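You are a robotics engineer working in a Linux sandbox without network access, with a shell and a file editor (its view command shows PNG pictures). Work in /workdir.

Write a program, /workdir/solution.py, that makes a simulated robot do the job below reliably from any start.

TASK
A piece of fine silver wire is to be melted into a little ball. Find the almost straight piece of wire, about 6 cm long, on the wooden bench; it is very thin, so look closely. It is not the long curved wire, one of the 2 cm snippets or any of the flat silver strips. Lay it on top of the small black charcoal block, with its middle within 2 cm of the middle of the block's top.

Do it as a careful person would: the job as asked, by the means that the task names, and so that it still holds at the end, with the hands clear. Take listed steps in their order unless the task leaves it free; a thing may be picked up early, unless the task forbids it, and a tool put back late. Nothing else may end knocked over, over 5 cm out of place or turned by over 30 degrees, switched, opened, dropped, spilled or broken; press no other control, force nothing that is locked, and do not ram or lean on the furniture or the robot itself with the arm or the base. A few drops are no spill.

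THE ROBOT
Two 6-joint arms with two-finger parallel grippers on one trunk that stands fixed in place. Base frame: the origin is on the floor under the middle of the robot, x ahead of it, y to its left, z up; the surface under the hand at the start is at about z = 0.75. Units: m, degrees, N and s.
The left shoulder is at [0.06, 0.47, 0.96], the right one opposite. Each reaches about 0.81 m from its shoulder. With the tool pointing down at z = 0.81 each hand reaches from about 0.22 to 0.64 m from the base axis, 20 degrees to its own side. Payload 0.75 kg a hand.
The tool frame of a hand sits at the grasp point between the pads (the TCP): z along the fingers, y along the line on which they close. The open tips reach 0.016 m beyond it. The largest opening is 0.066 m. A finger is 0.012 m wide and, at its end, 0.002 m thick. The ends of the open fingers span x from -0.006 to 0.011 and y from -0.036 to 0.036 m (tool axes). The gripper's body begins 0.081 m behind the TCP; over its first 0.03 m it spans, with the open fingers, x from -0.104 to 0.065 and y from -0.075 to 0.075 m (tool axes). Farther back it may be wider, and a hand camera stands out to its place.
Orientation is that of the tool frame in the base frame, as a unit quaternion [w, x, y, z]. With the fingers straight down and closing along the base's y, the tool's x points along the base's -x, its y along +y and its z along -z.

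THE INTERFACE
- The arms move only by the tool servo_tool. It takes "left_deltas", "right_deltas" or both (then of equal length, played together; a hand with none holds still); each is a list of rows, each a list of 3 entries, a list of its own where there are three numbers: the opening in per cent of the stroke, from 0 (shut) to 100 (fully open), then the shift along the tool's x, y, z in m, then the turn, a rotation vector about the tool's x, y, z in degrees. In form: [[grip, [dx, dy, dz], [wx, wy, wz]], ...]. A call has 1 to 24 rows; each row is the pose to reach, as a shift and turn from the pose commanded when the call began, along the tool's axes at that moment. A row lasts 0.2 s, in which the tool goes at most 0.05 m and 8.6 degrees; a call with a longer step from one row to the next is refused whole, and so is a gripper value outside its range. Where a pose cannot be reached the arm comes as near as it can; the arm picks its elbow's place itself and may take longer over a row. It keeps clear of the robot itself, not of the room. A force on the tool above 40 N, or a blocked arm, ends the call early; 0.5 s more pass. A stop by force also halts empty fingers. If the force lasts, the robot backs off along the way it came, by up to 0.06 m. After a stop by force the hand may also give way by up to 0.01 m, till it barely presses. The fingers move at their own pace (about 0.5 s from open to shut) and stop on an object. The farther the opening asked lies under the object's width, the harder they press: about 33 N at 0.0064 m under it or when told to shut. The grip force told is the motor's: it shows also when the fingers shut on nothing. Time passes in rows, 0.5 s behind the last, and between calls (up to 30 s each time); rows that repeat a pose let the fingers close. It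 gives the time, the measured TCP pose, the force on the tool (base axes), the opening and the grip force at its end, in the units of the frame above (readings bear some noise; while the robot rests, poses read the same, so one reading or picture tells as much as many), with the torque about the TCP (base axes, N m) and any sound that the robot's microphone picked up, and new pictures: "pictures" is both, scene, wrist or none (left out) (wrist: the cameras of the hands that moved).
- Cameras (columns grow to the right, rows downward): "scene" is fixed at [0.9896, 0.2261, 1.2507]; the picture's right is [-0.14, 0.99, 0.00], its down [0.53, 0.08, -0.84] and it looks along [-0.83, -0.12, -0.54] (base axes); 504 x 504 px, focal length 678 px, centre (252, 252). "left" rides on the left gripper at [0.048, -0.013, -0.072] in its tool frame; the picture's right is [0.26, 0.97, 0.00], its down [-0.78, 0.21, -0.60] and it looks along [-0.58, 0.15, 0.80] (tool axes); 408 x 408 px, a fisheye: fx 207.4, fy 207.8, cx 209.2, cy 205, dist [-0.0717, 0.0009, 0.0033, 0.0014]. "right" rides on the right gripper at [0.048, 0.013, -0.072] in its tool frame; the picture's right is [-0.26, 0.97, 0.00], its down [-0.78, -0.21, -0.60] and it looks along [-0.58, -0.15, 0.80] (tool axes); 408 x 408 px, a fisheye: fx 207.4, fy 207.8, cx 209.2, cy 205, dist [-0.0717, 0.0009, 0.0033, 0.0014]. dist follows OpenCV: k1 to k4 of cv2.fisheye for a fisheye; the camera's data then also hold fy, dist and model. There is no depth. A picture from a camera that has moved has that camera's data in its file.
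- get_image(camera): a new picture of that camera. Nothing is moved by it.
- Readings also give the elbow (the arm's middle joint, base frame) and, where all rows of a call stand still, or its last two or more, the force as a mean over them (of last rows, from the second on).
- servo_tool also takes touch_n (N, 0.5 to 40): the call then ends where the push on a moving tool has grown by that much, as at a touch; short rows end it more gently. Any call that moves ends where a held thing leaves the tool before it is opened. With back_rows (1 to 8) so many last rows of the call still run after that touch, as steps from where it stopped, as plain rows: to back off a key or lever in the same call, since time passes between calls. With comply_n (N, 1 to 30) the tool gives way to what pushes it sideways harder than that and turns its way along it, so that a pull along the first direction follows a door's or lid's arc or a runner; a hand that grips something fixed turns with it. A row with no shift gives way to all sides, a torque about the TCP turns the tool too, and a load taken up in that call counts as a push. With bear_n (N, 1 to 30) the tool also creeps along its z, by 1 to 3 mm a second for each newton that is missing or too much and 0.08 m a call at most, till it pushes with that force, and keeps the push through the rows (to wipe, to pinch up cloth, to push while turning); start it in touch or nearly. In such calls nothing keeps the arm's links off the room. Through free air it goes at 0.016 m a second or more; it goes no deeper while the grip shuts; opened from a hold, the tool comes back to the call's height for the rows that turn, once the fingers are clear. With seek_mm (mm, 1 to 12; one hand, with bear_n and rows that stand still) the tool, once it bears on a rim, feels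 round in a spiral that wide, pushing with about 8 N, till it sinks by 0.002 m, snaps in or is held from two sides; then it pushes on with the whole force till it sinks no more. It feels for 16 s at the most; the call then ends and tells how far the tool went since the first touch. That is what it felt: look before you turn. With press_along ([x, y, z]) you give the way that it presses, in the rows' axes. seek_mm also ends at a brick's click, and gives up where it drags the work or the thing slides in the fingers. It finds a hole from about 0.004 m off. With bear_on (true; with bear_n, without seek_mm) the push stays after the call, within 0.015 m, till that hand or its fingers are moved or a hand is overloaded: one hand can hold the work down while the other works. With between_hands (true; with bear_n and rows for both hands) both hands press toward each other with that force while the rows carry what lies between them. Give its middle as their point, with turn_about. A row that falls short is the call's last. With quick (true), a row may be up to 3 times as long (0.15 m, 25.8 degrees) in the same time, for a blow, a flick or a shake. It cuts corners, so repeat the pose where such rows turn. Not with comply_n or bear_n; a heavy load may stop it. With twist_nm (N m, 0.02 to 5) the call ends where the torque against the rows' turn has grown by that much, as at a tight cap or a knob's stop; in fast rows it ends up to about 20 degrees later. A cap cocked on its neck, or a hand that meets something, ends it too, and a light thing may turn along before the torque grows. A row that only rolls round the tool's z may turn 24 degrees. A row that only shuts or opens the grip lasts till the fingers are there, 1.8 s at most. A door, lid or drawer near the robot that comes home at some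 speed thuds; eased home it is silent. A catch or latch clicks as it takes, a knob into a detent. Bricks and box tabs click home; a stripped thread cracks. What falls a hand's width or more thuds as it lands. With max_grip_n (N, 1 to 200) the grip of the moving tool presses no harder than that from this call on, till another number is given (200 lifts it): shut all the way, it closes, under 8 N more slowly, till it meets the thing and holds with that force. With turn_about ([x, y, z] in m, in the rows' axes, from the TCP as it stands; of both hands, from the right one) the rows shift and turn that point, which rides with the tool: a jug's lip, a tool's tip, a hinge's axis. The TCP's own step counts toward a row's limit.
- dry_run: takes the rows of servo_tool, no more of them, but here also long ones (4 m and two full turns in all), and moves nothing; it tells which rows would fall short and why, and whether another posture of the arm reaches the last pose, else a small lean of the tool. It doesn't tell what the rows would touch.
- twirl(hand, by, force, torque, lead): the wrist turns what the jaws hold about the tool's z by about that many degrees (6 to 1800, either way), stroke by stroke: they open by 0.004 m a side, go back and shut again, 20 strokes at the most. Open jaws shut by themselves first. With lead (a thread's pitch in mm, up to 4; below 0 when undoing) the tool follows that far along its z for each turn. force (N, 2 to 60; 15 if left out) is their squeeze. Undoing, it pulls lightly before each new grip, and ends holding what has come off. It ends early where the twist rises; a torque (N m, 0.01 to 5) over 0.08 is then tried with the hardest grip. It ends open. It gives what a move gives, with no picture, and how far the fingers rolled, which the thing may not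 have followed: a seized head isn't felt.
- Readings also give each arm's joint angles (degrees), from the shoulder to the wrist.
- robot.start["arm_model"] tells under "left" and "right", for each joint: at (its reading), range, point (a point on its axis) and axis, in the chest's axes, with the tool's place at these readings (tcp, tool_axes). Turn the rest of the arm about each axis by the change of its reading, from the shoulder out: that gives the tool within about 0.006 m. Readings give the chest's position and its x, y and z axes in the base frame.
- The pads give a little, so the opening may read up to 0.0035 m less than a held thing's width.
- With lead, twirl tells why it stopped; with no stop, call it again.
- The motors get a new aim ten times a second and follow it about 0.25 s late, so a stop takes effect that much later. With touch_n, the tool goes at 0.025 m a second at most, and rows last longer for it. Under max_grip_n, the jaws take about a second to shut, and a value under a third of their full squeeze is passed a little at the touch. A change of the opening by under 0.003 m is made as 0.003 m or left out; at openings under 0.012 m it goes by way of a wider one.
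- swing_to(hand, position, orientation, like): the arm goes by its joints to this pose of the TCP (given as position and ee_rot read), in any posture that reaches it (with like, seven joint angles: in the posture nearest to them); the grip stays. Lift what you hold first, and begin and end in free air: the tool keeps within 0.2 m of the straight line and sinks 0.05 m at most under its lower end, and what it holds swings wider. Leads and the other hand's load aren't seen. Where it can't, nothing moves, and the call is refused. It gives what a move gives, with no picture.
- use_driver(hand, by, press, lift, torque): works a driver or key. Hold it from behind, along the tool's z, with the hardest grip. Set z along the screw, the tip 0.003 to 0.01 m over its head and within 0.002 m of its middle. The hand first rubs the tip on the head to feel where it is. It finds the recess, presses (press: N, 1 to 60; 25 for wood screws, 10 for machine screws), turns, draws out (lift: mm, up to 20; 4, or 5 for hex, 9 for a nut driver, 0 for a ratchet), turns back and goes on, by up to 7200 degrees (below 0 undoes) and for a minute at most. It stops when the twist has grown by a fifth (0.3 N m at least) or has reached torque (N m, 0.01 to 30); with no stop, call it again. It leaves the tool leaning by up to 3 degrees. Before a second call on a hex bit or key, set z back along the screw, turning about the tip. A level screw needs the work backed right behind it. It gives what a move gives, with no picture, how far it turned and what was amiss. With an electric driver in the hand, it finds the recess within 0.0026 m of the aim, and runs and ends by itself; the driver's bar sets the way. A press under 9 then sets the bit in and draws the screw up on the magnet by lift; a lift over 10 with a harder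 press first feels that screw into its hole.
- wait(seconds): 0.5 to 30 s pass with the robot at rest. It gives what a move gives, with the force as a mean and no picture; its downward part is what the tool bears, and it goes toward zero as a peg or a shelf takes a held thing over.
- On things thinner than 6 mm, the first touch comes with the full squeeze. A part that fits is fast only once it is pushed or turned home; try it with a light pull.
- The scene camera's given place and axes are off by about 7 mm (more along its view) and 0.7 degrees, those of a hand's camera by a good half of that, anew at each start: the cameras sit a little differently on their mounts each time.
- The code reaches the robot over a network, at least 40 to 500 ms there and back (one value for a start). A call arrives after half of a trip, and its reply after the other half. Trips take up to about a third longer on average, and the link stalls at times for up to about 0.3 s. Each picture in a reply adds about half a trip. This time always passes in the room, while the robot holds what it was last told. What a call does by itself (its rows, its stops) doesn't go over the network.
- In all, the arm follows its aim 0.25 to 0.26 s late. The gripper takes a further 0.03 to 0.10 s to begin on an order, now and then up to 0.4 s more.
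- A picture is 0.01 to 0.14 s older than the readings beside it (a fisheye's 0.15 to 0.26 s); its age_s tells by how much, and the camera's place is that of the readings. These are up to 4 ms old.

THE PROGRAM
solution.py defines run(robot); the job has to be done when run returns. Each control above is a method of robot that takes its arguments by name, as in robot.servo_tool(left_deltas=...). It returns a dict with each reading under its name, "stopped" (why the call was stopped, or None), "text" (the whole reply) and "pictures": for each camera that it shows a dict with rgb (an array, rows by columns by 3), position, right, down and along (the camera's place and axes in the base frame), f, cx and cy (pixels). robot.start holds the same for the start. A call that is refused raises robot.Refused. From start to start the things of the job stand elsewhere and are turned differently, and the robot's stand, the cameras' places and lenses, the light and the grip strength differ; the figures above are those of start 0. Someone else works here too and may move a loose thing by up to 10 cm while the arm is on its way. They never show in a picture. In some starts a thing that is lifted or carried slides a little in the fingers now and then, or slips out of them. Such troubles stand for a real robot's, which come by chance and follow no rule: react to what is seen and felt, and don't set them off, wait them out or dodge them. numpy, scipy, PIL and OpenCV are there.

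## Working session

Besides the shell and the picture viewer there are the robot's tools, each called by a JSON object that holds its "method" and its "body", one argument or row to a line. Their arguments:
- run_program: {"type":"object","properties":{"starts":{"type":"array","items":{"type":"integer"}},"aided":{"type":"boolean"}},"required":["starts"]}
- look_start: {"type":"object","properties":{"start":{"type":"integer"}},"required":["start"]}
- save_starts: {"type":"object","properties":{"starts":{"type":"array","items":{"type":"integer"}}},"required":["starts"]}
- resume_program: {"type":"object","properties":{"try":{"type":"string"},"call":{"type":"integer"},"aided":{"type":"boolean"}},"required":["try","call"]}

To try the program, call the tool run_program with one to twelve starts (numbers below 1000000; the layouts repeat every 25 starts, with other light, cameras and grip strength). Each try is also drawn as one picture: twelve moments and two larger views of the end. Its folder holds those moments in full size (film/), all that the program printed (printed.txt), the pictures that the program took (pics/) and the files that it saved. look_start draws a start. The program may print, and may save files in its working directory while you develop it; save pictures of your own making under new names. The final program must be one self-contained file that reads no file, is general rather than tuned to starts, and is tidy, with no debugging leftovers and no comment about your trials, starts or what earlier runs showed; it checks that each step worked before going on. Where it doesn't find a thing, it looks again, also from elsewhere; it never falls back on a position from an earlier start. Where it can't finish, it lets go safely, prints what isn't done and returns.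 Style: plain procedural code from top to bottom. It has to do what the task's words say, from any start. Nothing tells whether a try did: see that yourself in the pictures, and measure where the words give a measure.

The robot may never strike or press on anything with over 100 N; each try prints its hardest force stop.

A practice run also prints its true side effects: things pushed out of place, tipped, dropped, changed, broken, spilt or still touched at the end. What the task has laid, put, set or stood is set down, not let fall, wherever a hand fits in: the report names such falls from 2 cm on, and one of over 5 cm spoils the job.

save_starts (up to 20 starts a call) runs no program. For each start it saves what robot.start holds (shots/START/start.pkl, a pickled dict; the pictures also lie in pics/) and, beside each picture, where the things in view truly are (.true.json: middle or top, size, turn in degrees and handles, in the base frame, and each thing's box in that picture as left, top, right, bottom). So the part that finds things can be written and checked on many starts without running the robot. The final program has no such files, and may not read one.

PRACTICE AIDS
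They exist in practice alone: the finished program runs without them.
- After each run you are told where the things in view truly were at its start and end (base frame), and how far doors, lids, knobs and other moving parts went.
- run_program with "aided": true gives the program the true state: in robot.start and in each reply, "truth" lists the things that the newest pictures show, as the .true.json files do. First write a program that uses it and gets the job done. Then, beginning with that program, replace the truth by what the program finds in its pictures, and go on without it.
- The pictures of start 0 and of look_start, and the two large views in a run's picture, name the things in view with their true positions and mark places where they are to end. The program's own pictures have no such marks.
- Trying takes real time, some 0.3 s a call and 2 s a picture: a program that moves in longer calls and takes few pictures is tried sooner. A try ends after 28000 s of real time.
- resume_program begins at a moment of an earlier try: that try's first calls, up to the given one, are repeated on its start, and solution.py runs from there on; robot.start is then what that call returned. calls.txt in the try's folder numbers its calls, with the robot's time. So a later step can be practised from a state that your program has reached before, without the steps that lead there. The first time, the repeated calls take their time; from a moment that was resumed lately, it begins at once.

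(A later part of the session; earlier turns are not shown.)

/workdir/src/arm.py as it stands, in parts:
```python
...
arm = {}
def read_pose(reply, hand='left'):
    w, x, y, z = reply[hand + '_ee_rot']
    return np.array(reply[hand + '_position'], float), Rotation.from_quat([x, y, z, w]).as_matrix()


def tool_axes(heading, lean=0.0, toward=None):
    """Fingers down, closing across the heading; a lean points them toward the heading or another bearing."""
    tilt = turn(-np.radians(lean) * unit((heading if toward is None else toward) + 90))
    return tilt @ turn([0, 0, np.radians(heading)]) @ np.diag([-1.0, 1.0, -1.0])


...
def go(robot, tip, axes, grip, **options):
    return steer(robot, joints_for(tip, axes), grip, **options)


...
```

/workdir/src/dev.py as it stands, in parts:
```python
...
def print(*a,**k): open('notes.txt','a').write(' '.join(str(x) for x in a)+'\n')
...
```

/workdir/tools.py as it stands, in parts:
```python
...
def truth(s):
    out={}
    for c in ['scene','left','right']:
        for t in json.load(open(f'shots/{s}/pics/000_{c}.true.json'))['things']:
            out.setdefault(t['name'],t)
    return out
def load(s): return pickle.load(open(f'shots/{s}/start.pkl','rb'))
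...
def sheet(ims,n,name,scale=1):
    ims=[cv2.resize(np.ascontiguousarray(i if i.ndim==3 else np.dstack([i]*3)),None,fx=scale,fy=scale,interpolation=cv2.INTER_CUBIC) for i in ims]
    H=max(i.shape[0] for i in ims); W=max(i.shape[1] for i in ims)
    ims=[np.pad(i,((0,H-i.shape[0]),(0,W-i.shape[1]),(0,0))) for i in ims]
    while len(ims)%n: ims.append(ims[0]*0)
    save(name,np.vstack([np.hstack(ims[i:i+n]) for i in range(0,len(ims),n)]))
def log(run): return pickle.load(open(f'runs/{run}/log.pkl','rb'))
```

```bash
cd /workdir; cat vis.py; echo ------; cat src/dev.py; echo ------; cat exp28.py; echo -----; cat tools.py
```

```text
import numpy as np, cv2
from scipy.spatial.transform import Rotation
from scipy.optimize import least_squares
BENCH_Z=0.75
def turn(v): return Rotation.from_rotvec(v).as_matrix()
def make_view(p):
    axes=Rotation.from_matrix(np.array([p['right'],p['down'],p['along']],float).T).as_matrix()
    return dict(rgb=np.asarray(p['rgb']),at=np.array(p['position'],float),axes=axes,f=np.array([p['f'],p.get('fy',p['f'])]),
                c=np.array([p['cx'],p['cy']])-0.5,dist=np.array(p['dist']) if p.get('model')=='fisheye' else None)
def project(view,P):
    q=(P-view['at'])@view['axes']
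    r=np.hypot(q[...,0],q[...,1])+1e-9
    th=np.arctan2(r,q[...,2])
    if view['dist'] is None: rad=np.tan(np.minimum(th,1.4))
    else: rad=th*np.polyval(np.r_[view['dist'][::-1],1],np.minimum(th,1.6)**2)
    return q[...,:2]*(rad/r)[...,None]*view['f']+view['c']
def rays(view,uv):
    m=(np.asarray(uv,float)-view['c'])/view['f']
    r=np.hypot(m[...,0],m[...,1])+1e-9
    if view['dist'] is None: th=np.arctan(r)
    else:
        th=r
        for _ in range(12): th=r/np.polyval(np.r_[view['dist'][::-1],1],np.minimum(th,1.6)**2)
    return np.concatenate([m*(np.sin(th)/r)[...,None],np.cos(th)[...,None]],-1)@view['axes'].T
def sample(view,img,P,interp=cv2.INTER_LINEAR):
    uv=project(view,P).astype(np.float32)
    return cv2.remap(img,uv[...,0],uv[...,1],interp)
def grid(x0,x1,y0,y1,step,z=BENCH_Z):
    X,Y=np.meshgrid(np.arange(x0,x1,step),np.arange(y0,y1,step),indexing='ij')
    return np.dstack([X,Y,np.full_like(X,z)])
MAP=grid(0.2,0.75,-0.25,0.42,0.001)
def blur(a,s): return cv2.GaussianBlur(a,(0,0),s)
def disc(r): return cv2.getStructuringElement(cv2.MORPH_ELLIPSE,(2*r+1,2*r+1))
def wood_mask(view):
    lg=np.log(blur(view['rgb'].astype(np.float32),0.8)+4)
    feat=np.dstack([lg.mean(2),lg[...,0]-lg[...,2],lg[...,1]-(lg[...,0]+lg[...,2])/2])
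    s=sample(view,feat,grid(0.3,0.58,-0.08,0.24,0.004)).reshape(-1,3)
    s=s[s[:,0]>np.percentile(s[:,0],90)-0.7]
    m=np.median(s,0)
    d=feat-m
    view['feat']=feat; view['wood_colour']=m
    return ((d[...,0]>-0.5)&(d[...,0]<0.5)&(np.abs(d[...,1])<0.3)&(np.abs(d[...,2])<0.08)).astype(np.uint8)
def grain(view):
    if 'wood' not in view: view['wood']=wood_mask(view)
    inner=cv2.erode(view['wood'],disc(2)).astype(np.float32)
    uv=project(view,MAP).astype(np.float32)
    g=cv2.remap(view['feat'][...,0],uv[...,0],uv[...,1],cv2.INTER_LINEAR)
    m=(cv2.remap(inner,uv[...,0],uv[...,1],cv2.INTER_LINEAR)>0.99).astype(np.float32)
    d=MAP-view['at']; dist=np.linalg.norm(d,axis=2)
    m*=dist**2/np.abs(d[...,2])/view['f'][0]<0.0035
    sm=lambda a,s: blur(a*m,s)/(blur(m,s)+1e-4)
    h=sm(g,1.0)-sm(g,5.0)
    h=np.clip(h/np.sqrt(sm(h*h,8)+1e-5),-2,2)*m
    return h,m
def register(view,ref,reaches=(35,12,5,3),verbose=False):
    view=dict(view); at0,axes0=view['at'],view['axes']
    for reach in reaches:
        h,m=grain(view)
        half=24 if reach>8 else 16
        A=[];B=[];W=[]
        gx,gy=np.gradient(h)
        e=half+reach
        for i in range(e,h.shape[0]-e,16):
            for j in range(e,h.shape[1]-e,16):
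                box=np.s_[i-half:i+half+1,j-half:j+half+1]
                if m[box].mean()<0.6 or ref[1][box].mean()<0.5: continue
                c=cv2.matchTemplate(ref[0][i-e:i+e+1,j-e:j+e+1],h[box],cv2.TM_CCORR)/np.sqrt((h[box]**2).sum()*h[box].size*0.8)
                a,b=np.unravel_index(c.argmax(),c.shape)
                if c[a,b]<0.3 or min(a,b)==0 or max(a,b)==2*reach: continue
                caa=2*c[a,b]-c[a-1,b]-c[a+1,b]+1e-6; cbb=2*c[a,b]-c[a,b-1]-c[a,b+1]+1e-6
                da=(c[a+1,b]-c[a-1,b])/2/caa; db=(c[a,b+1]-c[a,b-1])/2/cbb
                A.append(MAP[i,j]); B.append(MAP[i,j,:2]+0.001*np.array([a+da-reach,b+db-reach])); W.append(np.sqrt([caa,cbb])*c[a,b])
        if len(A)<8: return None
        A=np.array(A);B=np.array(B);W=np.array(W); W/=np.median(W)
        local=(A-view['at'])@view['axes']
        def misses(x):
            d=local@(turn(x[3:])@axes0).T; at=at0+x[:3]
            return at[:2]+d[:,:2]*((BENCH_Z-at[2])/d[:,2:])-B
        x=np.r_[view['at']-at0,Rotation.from_matrix(view['axes']@axes0.T).as_rotvec()]
        for s in (reach*0.0004,reach*0.0002,max(reach*0.0001,0.0005)):
            x=least_squares(lambda x:np.r_[(misses(x)*W).ravel()/s,x[:3]/0.015,x[3:]/0.08],x,loss='cauchy',x_scale=[.01]*3+[.05]*3).x
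        view['at']=at0+x[:3]; view['axes']=turn(x[3:])@axes0
        err=np.linalg.norm(misses(x),axis=1)
        view['agree']=int((err<0.0015).sum()); view['tried']=len(A)
        if verbose: print(reach,len(A),view['agree'],np.round(np.median(err)*1000,2),np.round(x[:3]*1000,1),np.round(np.degrees(x[3:]),2))
    return view

WIRE_LENGTH=0.058; WIRE_BOW=0.0024
STEP=0.0005
def unit(deg): return np.array([np.cos(np.radians(deg)),np.sin(np.radians(deg)),0.0])
def line_evidence(view,centre,reach,heading,z=BENCH_Z):
    """rows across, columns along heading"""
    t=np.arange(-reach,reach+STEP/2,STEP)
    P=np.array([centre[0],centre[1],z])+t[:,None,None]*unit(heading+90)+t[None,:,None]*unit(heading)
    return P
def flat_view(view,centre,reach,z=BENCH_Z):
    t=np.arange(-reach,reach+STEP/2,STEP)
    P=np.array([centre[0],centre[1],z])+t[:,None,None]*unit(90)+t[None,:,None]*unit(0)
    lum=np.log(view['rgb'].astype(np.float32).mean(2)+6)
    if 'wood' not in view: view['wood']=wood_mask(view)
    ok=(view['feat'][...,0]>view['wood_colour'][0]-0.7).astype(np.float32)
    return sample(view,lum,P,cv2.INTER_CUBIC),sample(view,ok,P)
def wire_candidates(view,centre,reach,count=5,headings=np.arange(-90,90,2.5),dbg=None):
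    L,ok=flat_view(view,centre,reach)
    n=L.shape[0]; mid=(n-1)/2
    pixel=np.linalg.norm(view['at']-[centre[0],centre[1],BENCH_Z])/view['f'][0]
    d=int(np.clip(round(1.7*pixel/STEP),3,5))
    found=[]
    best=np.full((n,n),-9,np.float32)
    for heading in headings:
        M=cv2.getRotationMatrix2D((mid,mid),float(heading),1)
        l=cv2.warpAffine(L,M,(n,n),flags=cv2.INTER_CUBIC,borderMode=cv2.BORDER_REPLICATE)
        m=cv2.warpAffine(ok,M,(n,n))
        s=cv2.blur(l,(7,1)); a,b=np.roll(s,d,0),np.roll(s,-d,0)
        a2,b2=np.roll(s,d+3,0),np.roll(s,-d-3,0)
        lo=np.minimum(np.minimum(a,b),np.minimum(a2,b2)+0.04); hi=np.maximum(np.maximum(a,b),np.maximum(a2,b2)-0.04)
        e=np.maximum(lo-l,l-hi)
        e=cv2.dilate(e,np.ones((2,5),np.uint8))
        e=np.clip(e/0.2,0,1)*np.roll(m,d+3,0)*np.roll(m,-d-3,0)
        e=cv2.blur(e,(10,1))
        for side in (1,-1):
            def part(u,off=0): 
                return np.roll(e,(-int(round(side*WIRE_BOW*(2*u/WIRE_LENGTH)**2/STEP))+off,-int(round(u/STEP))),(0,1))
            parts=[part(u) for u in (np.arange(12)-5.5)*WIRE_LENGTH/12]
            thirds=[sum(parts[i:i+3])/3 for i in range(0,12,3)]
            on=0.5*sum(thirds)/4+0.5*np.minimum.reduce(thirds)
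            beside=(np.roll(on,6,0)+np.roll(on,-6,0)+np.roll(on,9,0)+np.roll(on,-9,0))/4
            beyond=np.maximum(*[cv2.dilate((part(k*0.0335)+part(k*0.0385))/2,np.ones((3,1),np.uint8)) for k in (1,-1)])
            score=on-beside-0.5*np.maximum(beyond-beside,0)
            for _ in range(3):
                i,j=np.unravel_index(score.argmax(),score.shape)
                p=np.array([centre[0],centre[1],BENCH_Z])+(i-mid)*STEP*unit(heading+90)+(j-mid)*STEP*unit(heading)
                found.append(dict(score=float(score[i,j]),at=p,heading=heading,side=side,on=float(on[i,j]),beyond=float(beyond[i,j])))
                score[max(i-8,0):i+8,max(j-60,0):j+60]=-9
    found.sort(key=lambda w:-w['score']); out=[]
    for w in found:
        if all(abs((w['at']-o['at'])@unit(o['heading']+90))>0.005 or np.linalg.norm(w['at']-o['at'])>0.04 for o in out): out.append(w)
        if len(out)==count: break
    return out
------

import pickle, json
LOG=[]
def rotation(m): return Rotation.from_matrix(m).as_rotvec()
def bearing(v): return np.degrees(np.arctan2(v[1],v[0]))
def print(*a,**k): open('notes.txt','a').write(' '.join(str(x) for x in a)+'\n')
def truth_of(name):
    for r in LOG[::-1]:
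        for t in r.get('truth',[]):
            if t['name']==name: return t
def wire_state():
    t=truth_of('short silver wire'); return np.array(t['centre'],float),t['yaw'],t['tilt']
class Spy:
    def __init__(s,robot): s.r=robot; s.start=robot.start; s.Refused=robot.Refused; LOG.append(robot.start)
    def __getattr__(s,n):
        def f(**k):
            r=getattr(s.r,n)(**k); LOG.append(r)
            if r.get('stopped'): print('STOPPED',r['stopped'][:70])
            return r
        return f
def run(robot):
    try: trial(Spy(robot))
    finally: pickle.dump(LOG,open('log.pkl','wb'))
def mm(v): return np.round(np.array(v)*1000).astype(int).tolist()
TR=[]
def trace(tip,axes):
    at,R=tip_pose(); e=np.degrees(rotation(R@axes.T)); TR.append('%d,%d/%.1f/t%d/F%d'%(*mm((at-tip)[:2]),e@axes[:,0],wire_state()[2],np.linalg.norm(arm['reply']['left_contact_force'])))
def find_tips(r):
    v=make_view(r['pictures']['left']); p,R=read_pose(r)
    v['at']=R.T@(v['at']-p); v['axes']=R.T@v['axes']
    lum=v['rgb'].astype('f4').mean(2); out=[]
    for k,a1,a2 in ((-1,171,93),(1,116,30.5)):
        c=project(v,np.array([0.009,k*0.033,0.015]))
        U,V=np.meshgrid(np.arange(-22,22.1,.5)+c[0],np.arange(-22,22.1,.5)+c[1])
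        g=lambda o: cv2.remap(lum,(U+o[0]).astype('f4'),(V+o[1]).astype('f4'),cv2.INTER_LINEAR)
        es=[]
        for a,sgn in ((a1,1),(a2,-1)):
            d=unit(a)[:2]; n=unit(a+90*sgn)[:2]
            es.append(np.maximum(sum(g(d*t+n)-g(d*t-n) for t in range(2,14))/12,0))
        s=np.sqrt(es[0]*es[1]); i=np.unravel_index(s.argmax(),s.shape); out.append((s[i],np.array([U[i],V[i]])))
    f=least_squares(lambda x:np.concatenate([project(v,x+[0,k*0.033,0])-b[1] for k,b in zip((-1,1),out)]),[0.009,0,0.015],x_scale=.001)
    return f.x,np.abs(f.fun).max(),min(o[0] for o in out)
def look(robot,first=False):
    r=robot.get_image(camera='left'); v=make_view(r['pictures']['left']); p,R=read_pose(arm['reply'])
    if first: arm['tip']=find_tips(dict(arm['reply'],pictures=r['pictures']))[0]-[0.005,0,0]
    tip=p+R@arm['tip']; at=v['at']; axes=v['axes']
    v['at']=tip+arm['shift']+arm['twist']@(at-tip); v['axes']=arm['twist']@axes
    w=register(v,arm['ref'],(35,12,5,3) if first else (14,5,3))
    if w is None: print('no registration'); return v
    arm['twist']=w['axes']@axes.T; arm['shift']=w['at']+arm['twist']@(tip-at)-tip
    r['view']=dict(at=w['at'],axes=w['axes'])
    return w
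def start_up(robot):
    r=robot.start
    arm.update(model=r['arm_model']['left'],chest=np.array(r['chest position']),reply=r,command=read_pose(r),sag=np.array([0,-0.9,0,0,-0.2,0.]),tip=np.array([0.004,0,0.015]),shift=np.zeros(3),twist=np.eye(3))
    p,R=read_pose(r,'right'); d=R.T@(np.array([0.3,-0.38,1.05])-p); n=int(np.linalg.norm(d)/0.045)+1
    robot.servo_tool(right_deltas=[[100,list(d*(i+1)/n),[0,0,0]] for i in range(n)])
    go(robot,[0.3,0.45,1.03],tool_axes(0),100,pictures='scene')
    arm['scene']=make_view(arm['reply']['pictures']['scene']); arm['ref']=grain(arm['scene'])
    go(robot,[0.42,0.05,0.93],tool_axes(-45,10),100,hold=3); look(robot,True)
    return np.random.default_rng(int(arm['scene']['rgb'].sum())+SEED)
------
def trial(robot):
    rng=start_up(robot); c,yaw,_=wire_state(); at=c; hd=yaw+23.5; first=True; pred=None
    FAR=False; home=np.array([0.33,-0.05,0.75]); rad=lambda p:np.linalg.norm((p-arm['shift']-shoulder_place())[:2])
    for k in range(COUNT):
        lean=0 if not FAR else rng.choice([12,20,28]); G=GAP if not FAR else 0
        R=tool_axes(hd+90,lean,hd)
        if first: go(robot,at+[0,0,0.06],R,G)
        go(robot,at+[0,0,0.022]+0.018*unit(hd+90)-unit(-62)*max(rad(at+0.018*unit(hd+90))-0.585,0),R,G); v=look(robot)
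        w=wire_candidates(v,at,0.06,1,hd+np.arange(-40,41,2.))[0]
        w=dict(wire_candidates(v,w['at'],0.045,1,w['heading']+np.arange(-3,3.1,1.))[0]); first=False
        if pred is not None: print('    wire-pred %s dyaw %.0f score %.2f t%d'%(mm([(w['at']-at)@unit(hd),(w['at']-at)@unit(hd+90)]),w['heading']-hd,w['score'],wire_state()[2]))
        if w['score']<0.25 or wire_state()[0][2]<0.7: print('lost'); return
        at,hd,s=w['at'],w['heading'],w['side']; R=tool_axes(hd+90,lean,hd)
        g=at+s*unit(hd+90)*WIRE_BOW*(0.3 if not FAR else 0)
        g[2]=0.751; ok=td=touch_down(robot,g,R,G); rest=slack(); t0,R0=tip_pose()
        L=rng.uniform(0.025,0.045)
        if FAR:
            off=rng.choice([0,30,60,90]); opts=[hd+off,hd-off,hd+180+off,hd+180-off]; a=min(opts,key=lambda a:np.linalg.norm(at+L*unit(a)-home)); dh=0
        else:
            a=min(rng.uniform(-180,180,5),key=lambda a:np.linalg.norm(at+L*unit(a)-home)+10*max(rad(at+L*unit(a))-0.597,0)); L=max(l for l in np.linspace(0.002,L,20) if l<0.003 or rad(at+l*unit(a))<0.598); dh=rng.choice([0,20,35])*(1 if hd<-50+rng.uniform(-20,20) else -1)
        n=int(np.ceil(L/0.012)); TR.clear()
        d=drag(robot,[(t0+unit(a)*L*i/n,turn([0,0,np.radians(dh*i/n)])@R) for i in range(1,n+1)],FORCE)
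        t1,R1=tip_pose(); c1=wire_state()[0]; lift_off(robot,rest); c2=wire_state()[0]
        D=turn([0,0,rotation(R1@R0.T)[2]]); at=t1+D@(at-t0); at[2]=0.75
        print('r %.3f-%.3f'%(rad(t0),rad(t1)),'hd %.0f lean %d land %s %s L %.0f off-axis %.0f turn %d:'%(hd,lean,mm([(t0-g)@unit(hd),(t0-g)@unit(hd+90),t0[2]-0.75]),'' if ok and td and d else (ok,td,d),L*1000,(a-hd+180)%360-180,dh),' '.join(TR),'lift',mm((c2-c1)[:2]),'up %.0f'%(tip_pose()[0][2]*1000-750))
        hd+=np.degrees(rotation(D)[2]); pred=True
-----
import json,pickle,numpy as np,cv2
def truth(s):
    out={}
    for c in ['scene','left','right']:
        for t in json.load(open(f'shots/{s}/pics/000_{c}.true.json'))['things']:
            out.setdefault(t['name'],t)
    return out
def load(s): return pickle.load(open(f'shots/{s}/start.pkl','rb'))
def save(n,rgb): cv2.imwrite(n,np.ascontiguousarray(rgb[...,::-1]) if rgb.ndim==3 else rgb)
def project(p,P):
    P=np.asarray(P,float); d=P-p['position']
    x=d@p['right']; y=d@p['down']; z=d@p['along']
    if p.get('model')=='fisheye':
        r=np.hypot(x,y)+1e-12; th=np.arctan2(r,z); k=p['dist']; t2=th*th
        td=th*(1+t2*(k[0]+t2*(k[1]+t2*(k[2]+t2*k[3]))))
        return p['cx']+p['f']*td*x/r, p['cy']+p['fy']*td*y/r
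    return p['cx']+p['f']*x/z, p['cy']+p.get('fy',p['f'])*y/z
def top(p,x0,x1,y0,y1,res,z=0.75):
    X,Y=np.meshgrid(np.arange(x1,x0,-res),np.arange(y1,y0,-res),indexing='ij')
    u,v=project(p,np.dstack([X,Y,X*0+z]))
    return cv2.remap(p['rgb'],(u-.5).astype('f4'),(v-.5).astype('f4'),cv2.INTER_CUBIC)
def sheet(ims,n,name,scale=1):
    ims=[cv2.resize(np.ascontiguousarray(i if i.ndim==3 else np.dstack([i]*3)),None,fx=scale,fy=scale,interpolation=cv2.INTER_CUBIC) for i in ims]
    H=max(i.shape[0] for i in ims); W=max(i.shape[1] for i in ims)
    ims=[np.pad(i,((0,H-i.shape[0]),(0,W-i.shape[1]),(0,0))) for i in ims]
    while len(ims)%n: ims.append(ims[0]*0)
    save(name,np.vstack([np.hstack(ims[i:i+n]) for i in range(0,len(ims),n)]))
def log(run): return pickle.load(open(f'runs/{run}/log.pkl','rb'))
```

```bash
cd /workdir; cat exp16.py; echo; cat cases.py; ls runs | tail -5; ls runs/039_start* | head -30; cat show.sh; ls src tmp | head -80
```

```text
import json
def st(r):
    w=wire_truth(r)
    return [round(r['left_finger_gap']*1000,1),r['left_finger_force'],round(r['left_position'][2]*1000-750,1),round(r['left_contact_force'][2]),round(w[0][0][2]*1000-750) if w else None,w[0][2] if w else None]
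def down(): return list(read_pose(S['r'])[1].T@[0,0,-1.])
def touch(robot,grip,press):
    for k in range(4):
        z=S['r']['left_position'][2]; r=shift_by(robot,Z3,Z3,grip,hold=5,bear_n=press,press_along=down())
        if z-r['left_position'][2]<0.00025 and r['left_contact_force'][2]>5: break
    return r
def note(**a): open('res.txt','a').write(json.dumps(a,default=lambda x:x.tolist() if hasattr(x,'tolist') else float(x))+'\n')
def print(*a,**k): open('notes.txt','a').write(' '.join(str(x) for x in a)+'\n')
def edge_line(scene):
    lum=sample(scene,np.log(scene['rgb'].astype('f4').mean(2)+6),MAP); wood=sample(scene,scene['wood'].astype('f4'),MAP)
    P=[]
    for j in range(150,500,4):
        w=wood[:200,j]>0.5
        run=np.convolve(w,np.ones(25),'valid')>=24
        if not run.any(): continue
        i=run.argmax()
        if i<6: continue
        g=np.gradient(lum[:,j]); k=i-4+g[i-4:i+4].argmax(); P.append(MAP[k,j,:2])
    P=np.array(P); f=least_squares(lambda x:x[0]+x[1]*P[:,1]-P[:,0],[np.median(P[:,0]),0],loss='cauchy',f_scale=0.001)
    return f.x
def wire_now():
    t=truth_of('short silver wire'); return np.array(t['centre'],float),(t['yaw']+(-23.5 if t['tilt']>90 else 23.5)+135)%180-135
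def stroke(robot,ahead,deg,grip):
    c,h=wire_now(); t,R=tip_now(); e=c+S['off']-t; h+=S['dh']
    now=np.degrees(np.arctan2(-R[1,0],-R[0,0]))
    goal=t+unit(h)*(e@unit(h))*0.7-unit(h+90)*ahead
    Rg=tool_axes(now+deg); w=Rotation.from_matrix(Rg@R.T).as_rotvec(); w[:2]*=0.5
    arm=read_pose(S['r'])[1]@S['tip']
    d=goal-t+arm-turn(w)@arm; d[2]=0
    r=shift_by(robot,d,w,grip,step=0.003,hold=3,bear_n=1,press_along=down())
    c,h=wire_now(); t,R=tip_now(); e=c+S['off']-t
    print('stroke',np.round(d[:2]*1000),round(deg),'tip',np.round(t*1000,1),'tool %.1f'%np.degrees(np.arctan2(-R[1,0],-R[0,0])),'wire',c,h,'rel %.1f %.1f'%(1000*e@unit(h),1000*e@unit(h+90)),'gap',r['left_finger_gap'],np.round(r['left_contact_force']))
def trial(robot):
    begin(robot)
    rng=np.random.default_rng(int(S['scene']['rgb'].sum())+SEED)
    r=toward(robot,[0.42,0.05,0.93],tool_axes(-45,10),100,hold=3,pictures='wrist'); t=find_tips(r); S['tip']=t[0]-[0.005,0,0]; look('survey')
    E=edge_line(S['scene']); edge=lambda y:E[0]+E[1]*y; print('edge',E)
    t=truth_of('short silver wire'); c=np.array(t['centre'],float); hd=t['yaw']+23.5
    toward(robot,[c[0],c[1],0.80],tool_axes(hd),60)
    settle(robot,[c[0],c[1],0.78],tool_axes(hd),60,tol=0.005,ztol=0.006,atol=4); v=snap(robot,'hover')
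    w=wire_candidates(v,c,0.055,1,hd+np.arange(-8,9,1.))[0]; g=w['at']; dh=w['heading']-hd; hd=w['heading']; off=g-c
    R=tool_axes(hd)
    settle(robot,[g[0],g[1],0.765],R,9,step=0.01); snap(robot,'low')
    settle(robot,[g[0],g[1],0.755],R,9,step=0.005); touch(robot,9,1)
    S['dh']=dh; S['off']=off
    shift_by(robot,Z3,Z3,6,hold=2)
    for k in range(12):
        if wire_now()[1]+dh>-45: break
        stroke(robot,0,10,6)
    for k in range(30):
        c,h=wire_now(); left=c[0]+off[0]-edge(c[1])-0.0125
        if left<0.0015: break
        stroke(robot,min(0.015,left*0.9),0,6)
    for k in range(12):
        if wire_now()[1]+dh>-12: break
        stroke(robot,0,10,6)
    snap(robot,'pushed')
    shift_by(robot,Z3,Z3,12,hold=2)
    shift_by(robot,[0,0,0.035],Z3,12,step=0.01)
    for n in range(TRIES):
        case=choose(rng,n,False)
        t=truth_of('short silver wire'); flipped=t['tilt']>90
        hd=(t['yaw']+dh+(-23.5 if flipped else 23.5)+90)%180-90; c=np.array(t['centre'])+off
        u=(c[0]-edge(c[1])+0.010)/np.cos(np.radians(hd))
        g=c-unit(hd)*u; R=tool_axes(hd)
        if u>0.030 or abs(hd)>30: note(end='far',u=u,hd=hd); return
        settle(robot,[g[0],g[1],0.765],R,18,step=0.01,max_grip_n=200); snap(robot,'over')
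        r=shift_by(robot,Z3,Z3,18,hold=0)
        settle(robot,[g[0],g[1],0.75-case['deep']/1000],R,18,step=0.005,ztol=0.0015); r=S['r']
        out=dict(case=case,tilt=t['tilt'],u=round(u*1000),hd=round(hd),down=st(r))
        if case['pre']!=18: r=shift_by(robot,Z3,Z3,case['pre'],hold=2)
        r=shift_by(robot,Z3,Z3,0,hold=0,max_grip_n=case['force']); out['shut']=st(r)
        r=shift_by(robot,Z3,Z3,0,hold=3); out['stay']=st(r); p0=read_pose(r)
        r=shift_by(robot,[0,0,0.045],Z3,0,step=0.007,hold=0,pictures='wrist' if n<3 else 'none'); out['up']=st(r)
        wt=wire_truth(r); held=bool(wt and wt[0][0][2]>0.757)
        if held:
            r=robot.wait(seconds=2); S['r']=dict(S['r'],**r); out['wait']=st(r)
            drop=wire_truth(r)[0][0][2]-0.751; z=tip_now()[0][2]-drop
            back=np.array([edge(g[1])-0.010,g[1],z])
            settle(robot,back+[0,0,0.008],tool_axes(0),0,step=0.005,tol=0.002,atol=3)
            settle(robot,back,tool_axes(0),0,step=0.005,tol=0.002,atol=3,ztol=0.0015); out['set']=st(S['r'])
            r=shift_by(robot,Z3,Z3,12,hold=1,max_grip_n=200); out['open']=st(r)
            r=shift_by(robot,[0,0,0.045],Z3,12,step=0.01,hold=1)
        r=shift_by(robot,Z3,Z3,18,hold=0)
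        if not wire_truth(r):
            r=robot.get_image(camera='left'); LOG.append(r)
        lost=not wire_truth(r) or wire_truth(r)[0][0][2]<0.7
        note(held=held,lost=bool(lost),**out)
        if lost: return
        if n>3:
            for x in LOG[60:-3]: x.pop('pictures',None)

SEED=0; COUNT=14; GAP=52; FORCE=6
038_start53
038_start57
038_start7
039_start3
039_start53
runs/039_start3:
calls.txt
film
film.png
log.pkl
notes.txt
pics
printed.txt
solution.py

runs/039_start53:
calls.txt
film
film.png
log.pkl
notes.txt
pics
printed.txt
solution.py
for d in runs/$1_*; do echo "== ${d#runs/}"; grep -v '^#' $d/res.txt | sed -e "s/'//g" -e 's/[{}]//g' -e 's/: /=/g' -e 's/, / /g' -e 's/along=/a/; s/press=/p/; s/force=/f/' | cut -c1-420; done
src:
arm.py
dev.py

tmp:
a.png
b.png
f1.py
f2.py
f3.py
f4.py
f5.py
g1.py
g2.py
g3.py
g4.py
m0.png
m1.png
m2.png
```

View /workdir/start0/pics/000_scene.png

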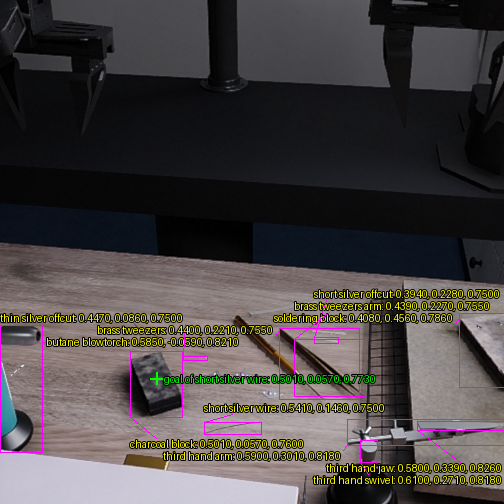

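```bash
cd /workdir; cat > tmp/l.py <<'E'
from tools import *
import os
for s in sorted(int(x) for x in os.listdir('shots')):
    t=truth(s); p=load(s)
    g=lambda n:(np.round(t[n]['centre'][:2],3).tolist(),t[n]['yaw']) if n in t else None
    print(s,'wire',g('short silver wire'),'block',g('charcoal block'),'pick',g('soldering pick') or [ (k,g(k)) for k in t if 'pick' in k], 'cam',np.round(p['pictures']['scene']['position'],2))
print(sorted(truth(0)))
for k,v in truth(0).items(): print(k,v['centre'],v.get('size'),v['yaw'])
E
PYTHONPATH=. python3 tmp/l.py
```

```text
Traceback (most recent call last):
  File "/workdir/tmp/l.py", line 1, in <module>
    from tools import *
  File "/workdir/tools.py", line 1, in <module>
    import json,pickle,numpy as np,cv2
ModuleNotFoundError: No module named 'cv2'
```

```bash
cd /workdir; cat t_scan5.py; ls runs | tr '\n' ' '; ls runs/039_start3/pics | head; cat runs/039_start3/notes.txt | head; cat runs/039_start3/printed.txt | head -20
```

```text
exec(open('vis.py').read()); exec(open('exp_common.py').read())
import glob
for d in sorted(glob.glob('runs/021_start*')+glob.glob('runs/027*')+glob.glob('runs/02[345]*')):
    L=[r for r in pickle.load(open(d+'/log.pkl','rb')) if 'left_position' in r]
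    A=[];B=[]
    for a,b in zip(L,L[1:]):
        if min(a['left_contact_force'][2],b['left_contact_force'][2])>5.5 and max(a['left_position'][2],b['left_position'][2])<0.771 and min(a['left_finger_gap'],b['left_finger_gap'])>0.0015:
            (p0,R0),(p,R)=read_pose(a),read_pose(b)
            dp=(p+R@[0.005,0,0.015]-p0-R0@[0.005,0,0.015])*1000
            if abs(dp[2])<1: A.append([dp[0],dp[1],b['left_contact_force'][2]-a['left_contact_force'][2]]); B.append(dp[2])
    if len(A)>5:
        A=np.array(A);B=np.array(B)
        x=least_squares(lambda x:(A@x-B)/0.1,[0,0,0],loss='soft_l1'); cov=np.linalg.inv(A.T@A)*np.mean((A@x.x-B)**2)
        print(d,len(A),'slope x,y',np.round(x.x[:2],3),'sink per 10N',round(-10*x.x[2],3),'+-',round(10*cov[2,2]**.5,3),'maxdF',A[:,2].max())
002_start0 003_start2 004_start0 004_start2 005_start0 006_start0 007_start3 008_start3 009_start3 010_start7 011_start7 012_start7 013_start7 014_start2 014_start7 015_start3 015_start7 016_start28 016_start32 017_start28 017_start7 018_start28 018_start7 019_start10 019_start13 019_start2 019_start27 019_start3 019_start35 019_start38 019_start53 019_start57 019_start7 019_start8 019_start82 020_start2 020_start27 020_start28 020_start3 020_start38 020_start53 020_start57 020_start7 020_start8 021_start2 021_start27 021_start28 021_start3 021_start32 021_start38 021_start7 021_start8 022_start3 022_start7 023_start7 024_start3 024_start7 025_start2 025_start7 026_start7 027_start28 027_start3 027_start8 028_start27 028_start3 028_start7 029_start3 029_start7 030_start3 030_start32 030_start7 031_start7 032_start3 032_start32 032_start7 033_start3 033_start32 033_start7 034_start3 034_start7 035_start28 035_start3 035_start53 035_start78 036_start28 036_start3 037_start32 037_start7 038_start3 038_start53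 038_start57 038_start7 039_start3 039_start53 000_left.json
000_left.png
000_right.json
000_right.png
000_scene.json
000_scene.png
002_scene.json
002_scene.png
004_left.json
004_left.png
r 0.555-0.595 hd -66 lean 0 land [1, -2, 2]  L 42 off-axis -10 turn 0: -1,1/-0.4/t3/F28 -2,1/-0.5/t4/F30 -1,0/0.3/t0/F32 0,0/0.2/t1/F32 lift [-1, 1] up 15
    wire-pred [-6, 2] dyaw -6 score 0.87 t0
r 0.591-0.567 hd -72 lean 0 land [2, -1, 2]  L 30 off-axis -133 turn 0: 1,3/-0.1/t1/F31 2,1/0.2/t0/F30 0,0/-0.2/t3/F29 lift [-1, -1] up 10
    wire-pred [2, 0] dyaw -1 score 0.85 t0
r 0.569-0.590 hd -72 lean 0 land [3, 2, 2]  L 41 off-axis -54 turn 35: 1,-2/-0.1/t0/F18 0,0/-0.0/t0/F16 0,-1/0.3/t2/F29 1,-1/-0.2/t0/F15 lift [0, -1] up 13
    wire-pred [-2, 2] dyaw -1 score 0.81 t0
r 0.589-0.596 hd -38 lean 0 land [0, -2, 2]  L 34 off-axis 49 turn -35: 0,0/0.5/t0/F30 -1,-1/0.4/t0/F32 -4,0/0.5/t0/F21 lift [0, 1] up 12
    wire-pred [0, -1] dyaw 3 score 0.86 t0
r 0.594-0.568 hd -67 lean 0 land [0, -1, 2]  L 26 off-axis 170 turn 20: -4,3/-0.6/t4/F31 -4,0/-0.2/t1/F31 -1,0/-0.2/t0/F29 lift [-1, 0] up 9
    wire-pred [5, -2] dyaw -5 score 0.88 t0
```

```bash
cd /workdir; cat > tmp/l.py <<'E'
from tools import *
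L=log('039_start3')
ims=[r['pictures']['left']['rgb'] for r in L if 'left' in r.get('pictures',{})]
sheet([ims[1],ims[2]],2,'tmp/a.png',1.7)
E
python3 tmp/l.py
```

```text
(no output)
```

View /workdir/tmp/a.png

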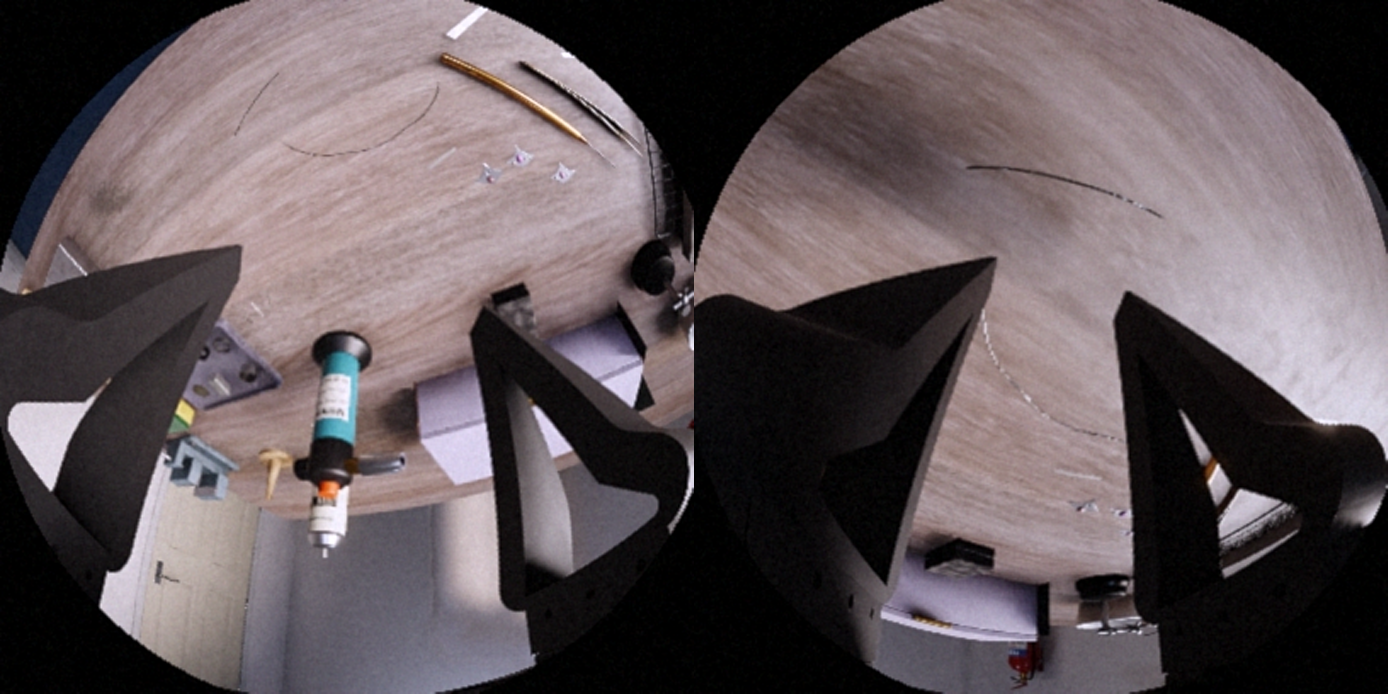

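```bash
cd /workdir; cat > src/head.py <<'E'
"""Lays the short silver wire on the charcoal block.

The wire is too thin to be pinched off the bench. The left hand therefore slides it under its fingertips, round
the other things, until one end stands out over the bench's near edge, takes it by that end and lays it on the block.
"""
import cv2
import numpy as np
from scipy import ndimage, sparse
from scipy.optimize import least_squares
from scipy.sparse.csgraph import dijkstra
from scipy.spatial.transform import Rotation

BENCH_Z = 0.75
WIRE_LENGTH, WIRE_BOW = 0.058, 0.0024
BLOCK = np.array([0.07, 0.034, 0.02])
UP = np.array([0.0, 0.0, 1.0])


class Stuck(Exception):
    """The job cannot go on."""


# ---------------------------------------------------------------- geometry

def turn(vector):
    return Rotation.from_rotvec(vector).as_matrix()


def rotation(matrix):
    return Rotation.from_matrix(matrix).as_rotvec()


def unit(heading):
    return np.array([np.cos(np.radians(heading)), np.sin(np.radians(heading)), 0.0])


def bearing(vector):
    return np.degrees(np.arctan2(vector[1], vector[0]))


def wrap(angle, period=360):
    return (angle + period / 2) % period - period / 2


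def level(point, z=BENCH_Z):
    return np.array([point[0], point[1], z])


def blur(image, sigma):
    return cv2.GaussianBlur(image, (0, 0), sigma)


def disc(radius):
    return cv2.getStructuringElement(cv2.MORPH_ELLIPSE, (2 * radius + 1, 2 * radius + 1))


MAP = np.dstack(np.meshgrid(np.arange(200, 750) / 1000, np.arange(-250, 420) / 1000, [BENCH_Z], indexing='ij'))
E
cat > src/cam.py <<'E'


# ---------------------------------------------------------------- cameras

def make_view(picture):
    """A picture with its camera, its log colours (brightness, red-blue, green) and the pixels that show wood."""
    axes = Rotation.from_matrix(np.array([picture['right'], picture['down'], picture['along']], float).T).as_matrix()
    view = dict(rgb=np.asarray(picture['rgb']), at=np.array(picture['position'], float), axes=axes,
                f=np.array([picture['f'], picture.get('fy', picture['f'])]),
                c=np.array([picture['cx'], picture['cy']]) - 0.5,
                dist=np.array(picture['dist']) if picture.get('model') == 'fisheye' else None)
    logs = np.log(blur(view['rgb'].astype(np.float32), 0.8) + 4)
    view['colour'] = np.dstack([logs.mean(2), logs[..., 0] - logs[..., 2], logs[..., 1] - logs[..., ::2].mean(2)])
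    middle = sample(view, view['colour'], MAP[100:380:4, 170:490:4]).reshape(-1, 3)
    view['colour'] -= np.median(middle[middle[:, 0] > np.percentile(middle[:, 0], 90) - 0.7], 0)
    view['wood'] = (np.abs(view['colour']) < [0.5, 0.3, 0.08]).all(2).astype(np.float32)
    return view


def project(view, points):
    local = (points - view['at']) @ view['axes']
    radius = np.hypot(local[..., 0], local[..., 1]) + 1e-9
    angle = np.arctan2(radius, local[..., 2])
    if view['dist'] is None:
        spread = np.tan(np.minimum(angle, 1.4))
    else:
        spread = angle * np.polyval(np.r_[view['dist'][::-1], 1], np.minimum(angle, 1.6) ** 2)
    return local[..., :2] * (spread / radius)[..., None] * view['f'] + view['c']


def sample(view, image, points, mode=cv2.INTER_LINEAR):
    pixels = project(view, points).astype(np.float32)
    return cv2.remap(image, pixels[..., 0], pixels[..., 1], mode)


def pixel_size(view, points):
    """How much of the bench one pixel covers there."""
    offset = points - view['at']
    return (offset ** 2).sum(-1) / np.abs(offset[..., 2]) / view['f'][0]


def wood_grain(view):
    """The wood's grain as seen from above, and where the view shows it."""
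    seen = sample(view, cv2.erode(view['wood'], disc(2)), MAP) > 0.99
    seen = (seen & (pixel_size(view, MAP) < 0.0035)).astype(np.float32)
    light = sample(view, view['colour'][..., 0], MAP)

    def smooth(image, sigma):
        return blur(image * seen, sigma) / (blur(seen, sigma) + 1e-4)

    grain = smooth(light, 1) - smooth(light, 5)
    return np.clip(grain / np.sqrt(smooth(grain ** 2, 8) + 1e-5), -2, 2) * seen, seen


def match_grain(view, reference, reach):
    """Patches of the view's grain: where they seem to be, where the reference has them, and how sharply."""
    grain, seen = wood_grain(view)
    half = 24 if reach > 8 else 16
    wide, matches = half + reach, []
    for i in range(wide, grain.shape[0] - wide, 16):
        for j in range(wide, grain.shape[1] - wide, 16):
            box = np.s_[i - half:i + half + 1, j - half:j + half + 1]
            if seen[box].mean() < 0.6 or reference[1][box].mean() < 0.5:
                continue
            fit = cv2.matchTemplate(reference[0][i - wide:i + wide + 1, j - wide:j + wide + 1], grain[box], cv2.TM_CCORR)
            fit /= np.sqrt((grain[box] ** 2).sum() * grain[box].size * 0.8)
            a, b = np.unravel_index(fit.argmax(), fit.shape)
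            if fit[a, b] < 0.3 or min(a, b) == 0 or max(a, b) == 2 * reach:
                continue
            before, after = np.array([fit[a - 1, b], fit[a, b - 1]]), np.array([fit[a + 1, b], fit[a, b + 1]])
            peak = 2 * fit[a, b] - before - after + 1e-6
            shift = np.array([a, b]) - reach + (after - before) / 2 / peak
            matches.append(np.r_[MAP[i, j], MAP[i, j, :2] + shift / 1000, np.sqrt(peak) * fit[a, b]])
    return np.array(matches)


def register(view, reference, reaches):
    """Corrects the camera's pose till its picture of the grain fits the reference; None if it does not fit."""
    view, at, axes, change = dict(view), view['at'], view['axes'], np.zeros(6)
    for reach in reaches:
        matches = match_grain(view, reference, reach)
        if len(matches) < 8:
            return None
        local = (matches[:, :3] - view['at']) @ view['axes']
        weight = matches[:, 5:] / np.median(matches[:, 5:])

        def misses(x):
            rays, eye = local @ (turn(x[3:]) @ axes).T, at + x[:3]
            return eye[:2] + rays[:, :2] * ((BENCH_Z - eye[2]) / rays[:, 2:]) - matches[:, 3:5]

        for scale in (reach * 0.0004, reach * 0.0002, max(reach * 0.0001, 0.0005)):
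            change = least_squares(lambda x: np.r_[(misses(x) * weight).ravel() / scale, x[:3] / 0.015, x[3:] / 0.08],
                                   change, loss='cauchy', x_scale=[0.01] * 3 + [0.05] * 3).x
        view['at'], view['axes'] = at + change[:3], turn(change[3:]) @ axes
    agree = np.linalg.norm(misses(change), axis=1) < 0.0015
    view['agree'] = (int(agree.sum()), len(agree))  # dev
    return view if agree.sum() >= 8 and agree.mean() > 0.5 else None


def find_fingertips(view):
    """The middle between the open fingers' ends, from their corners in a view that is given in tool axes."""
    light = view['rgb'].astype(np.float32).mean(2)
    places, corners = np.array([[0, -0.033, 0], [0, 0.033, 0]]), []
    for place, edges in zip(places, ((171, 93), (116, 30.5))):
        guess = project(view, place + [0.009, 0, 0.015])
        spots = np.dstack(np.meshgrid(*[np.arange(-22, 22.1, 0.5) + middle for middle in guess]))

        def shade(offset):
            return cv2.remap(light, (spots + offset[:2]).astype(np.float32), None, cv2.INTER_LINEAR)

        score = 1
        for edge, outward in zip(edges, (90, -90)):
            along, across = unit(edge), unit(edge + outward)
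            score *= np.maximum(sum(shade(along * t + across) - shade(along * t - across) for t in range(2, 14)), 0)
        corners.append(spots[np.unravel_index(score.argmax(), score.shape)])
    fit = least_squares(lambda x: (project(view, places + x) - corners).ravel(), [0.009, 0, 0.015], x_scale=0.001)
    return fit.x - [0.005, 0, 0], np.abs(fit.fun).max()
E
cat > src/tail.py <<'E'


import pickle, time
LOG=[]
def note(*a): open('notes.txt','a').write(' '.join(str(x) for x in a)+'\n')
def mm(v): return np.round(np.array(v)*1000).astype(int).tolist()
def truth_of(name):
    for r in LOG[::-1]:
        for t in r.get('truth',[]):
            if t['name']==name: return t
def wire_truth():
    t=truth_of('short silver wire')
    return (mm(t['centre']),t.get('yaw'),t.get('tilt')) if t else None
class Spy:
    def __init__(s,robot): s.r=robot; s.start=robot.start; s.Refused=robot.Refused; LOG.append(robot.start)
    def __getattr__(s,n):
        def f(**k):
            r=getattr(s.r,n)(**k); LOG.append(r)
            if r.get('stopped'): note('STOPPED',len(LOG)-1,r['stopped'][:70])
            return r
        return f
real_run=run
def run(robot):
    try: real_run(Spy(robot))
    finally:
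        pickle.dump(LOG,open('log.pkl','wb'))
E
cat > tmp/survey1.py <<'E'

bench={}
def look(robot,reaches=(14,5,3)):
    reply=robot.get_image(camera='left'); view=make_view(reply['pictures']['left']); p,R=read_pose(arm['reply'])
    if 'seen' not in arm:
        t,e=find_fingertips(dict(view,at=R.T@(view['at']-p),axes=R.T@view['axes'])); arm['tip']=t; arm['seen']=1; note('tips',np.round(t*1000,1),round(e,1))
    tip=p+R@arm['tip']; at,axes=view['at'],view['axes']
    view['at'],view['axes']=tip+arm['shift']+arm['twist']@(at-tip),arm['twist']@axes
    w=register(view,bench['grain'],reaches)
    reply['pose']=(p,R,arm['reply']['left_finger_gap'],arm['tip'])
    if w is None: note('no registration'); reply['view']=dict(at=view['at'],axes=view['axes'],bad=True); return view
    arm['twist']=w['axes']@axes.T; arm['shift']=w['at']+arm['twist']@(tip-at)-tip
    reply['view']=dict(at=w['at'],axes=w['axes'])
    note('reg',w['agree'],mm(arm['shift']),np.round(np.degrees(rotation(arm['twist'])),1))
    return w
def run(robot):
    r=robot.start
    arm.update(model=r['arm_model']['left'],chest=np.array(r['chest position']),reply=r,command=read_pose(r),sag=np.array([0,-0.9,0,0,-0.2,0.]),tip=np.array([0.004,0,0.015]),shift=np.zeros(3),twist=np.eye(3))
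    p,R=read_pose(r,'right'); d=R.T@(np.array([0.3,-0.38,1.05])-p); n=int(np.linalg.norm(d)/0.045)+1
    robot.servo_tool(right_deltas=[[100,list(d*(i+1)/n),[0,0,0]] for i in range(n)])
    go(robot,[0.3,0.45,1.03],tool_axes(0),100,pictures='scene')
    bench['grain']=wood_grain(make_view(arm['reply']['pictures']['scene']))
    go(robot,[0.42,0.05,0.94],tool_axes(-45,10),100,hold=3); look(robot,(35,12,5,3))
    for tip,h,l in [([0.56,0.12,0.94],-30,12),([0.47,0.24,0.94],-30,-5),([0.50,0.17,0.87],-10,-5),([0.45,0.05,0.87],-40,0),([0.33,0.0,0.87],-30,-10),([0.33,0.18,0.87],0,-10)]:
        go(robot,tip,tool_axes(h,l),0,hold=3); look(robot,(25,10,4))
    go(robot,[0.33,0.18,0.95],tool_axes(0),100)
E
sed -i '/trace(tip, axes)/d' src/arm.py
cat src/head.py src/cam.py src/arm.py tmp/survey1.py src/tail.py > solution.py; python3 -c "import solution; print(solution.MAP.shape, solution.MAP[0,0],solution.MAP[-1,-1])"
```

```text
(550, 670, 3) [ 0.2  -0.25  0.75] [0.749 0.419 0.75 ]
```

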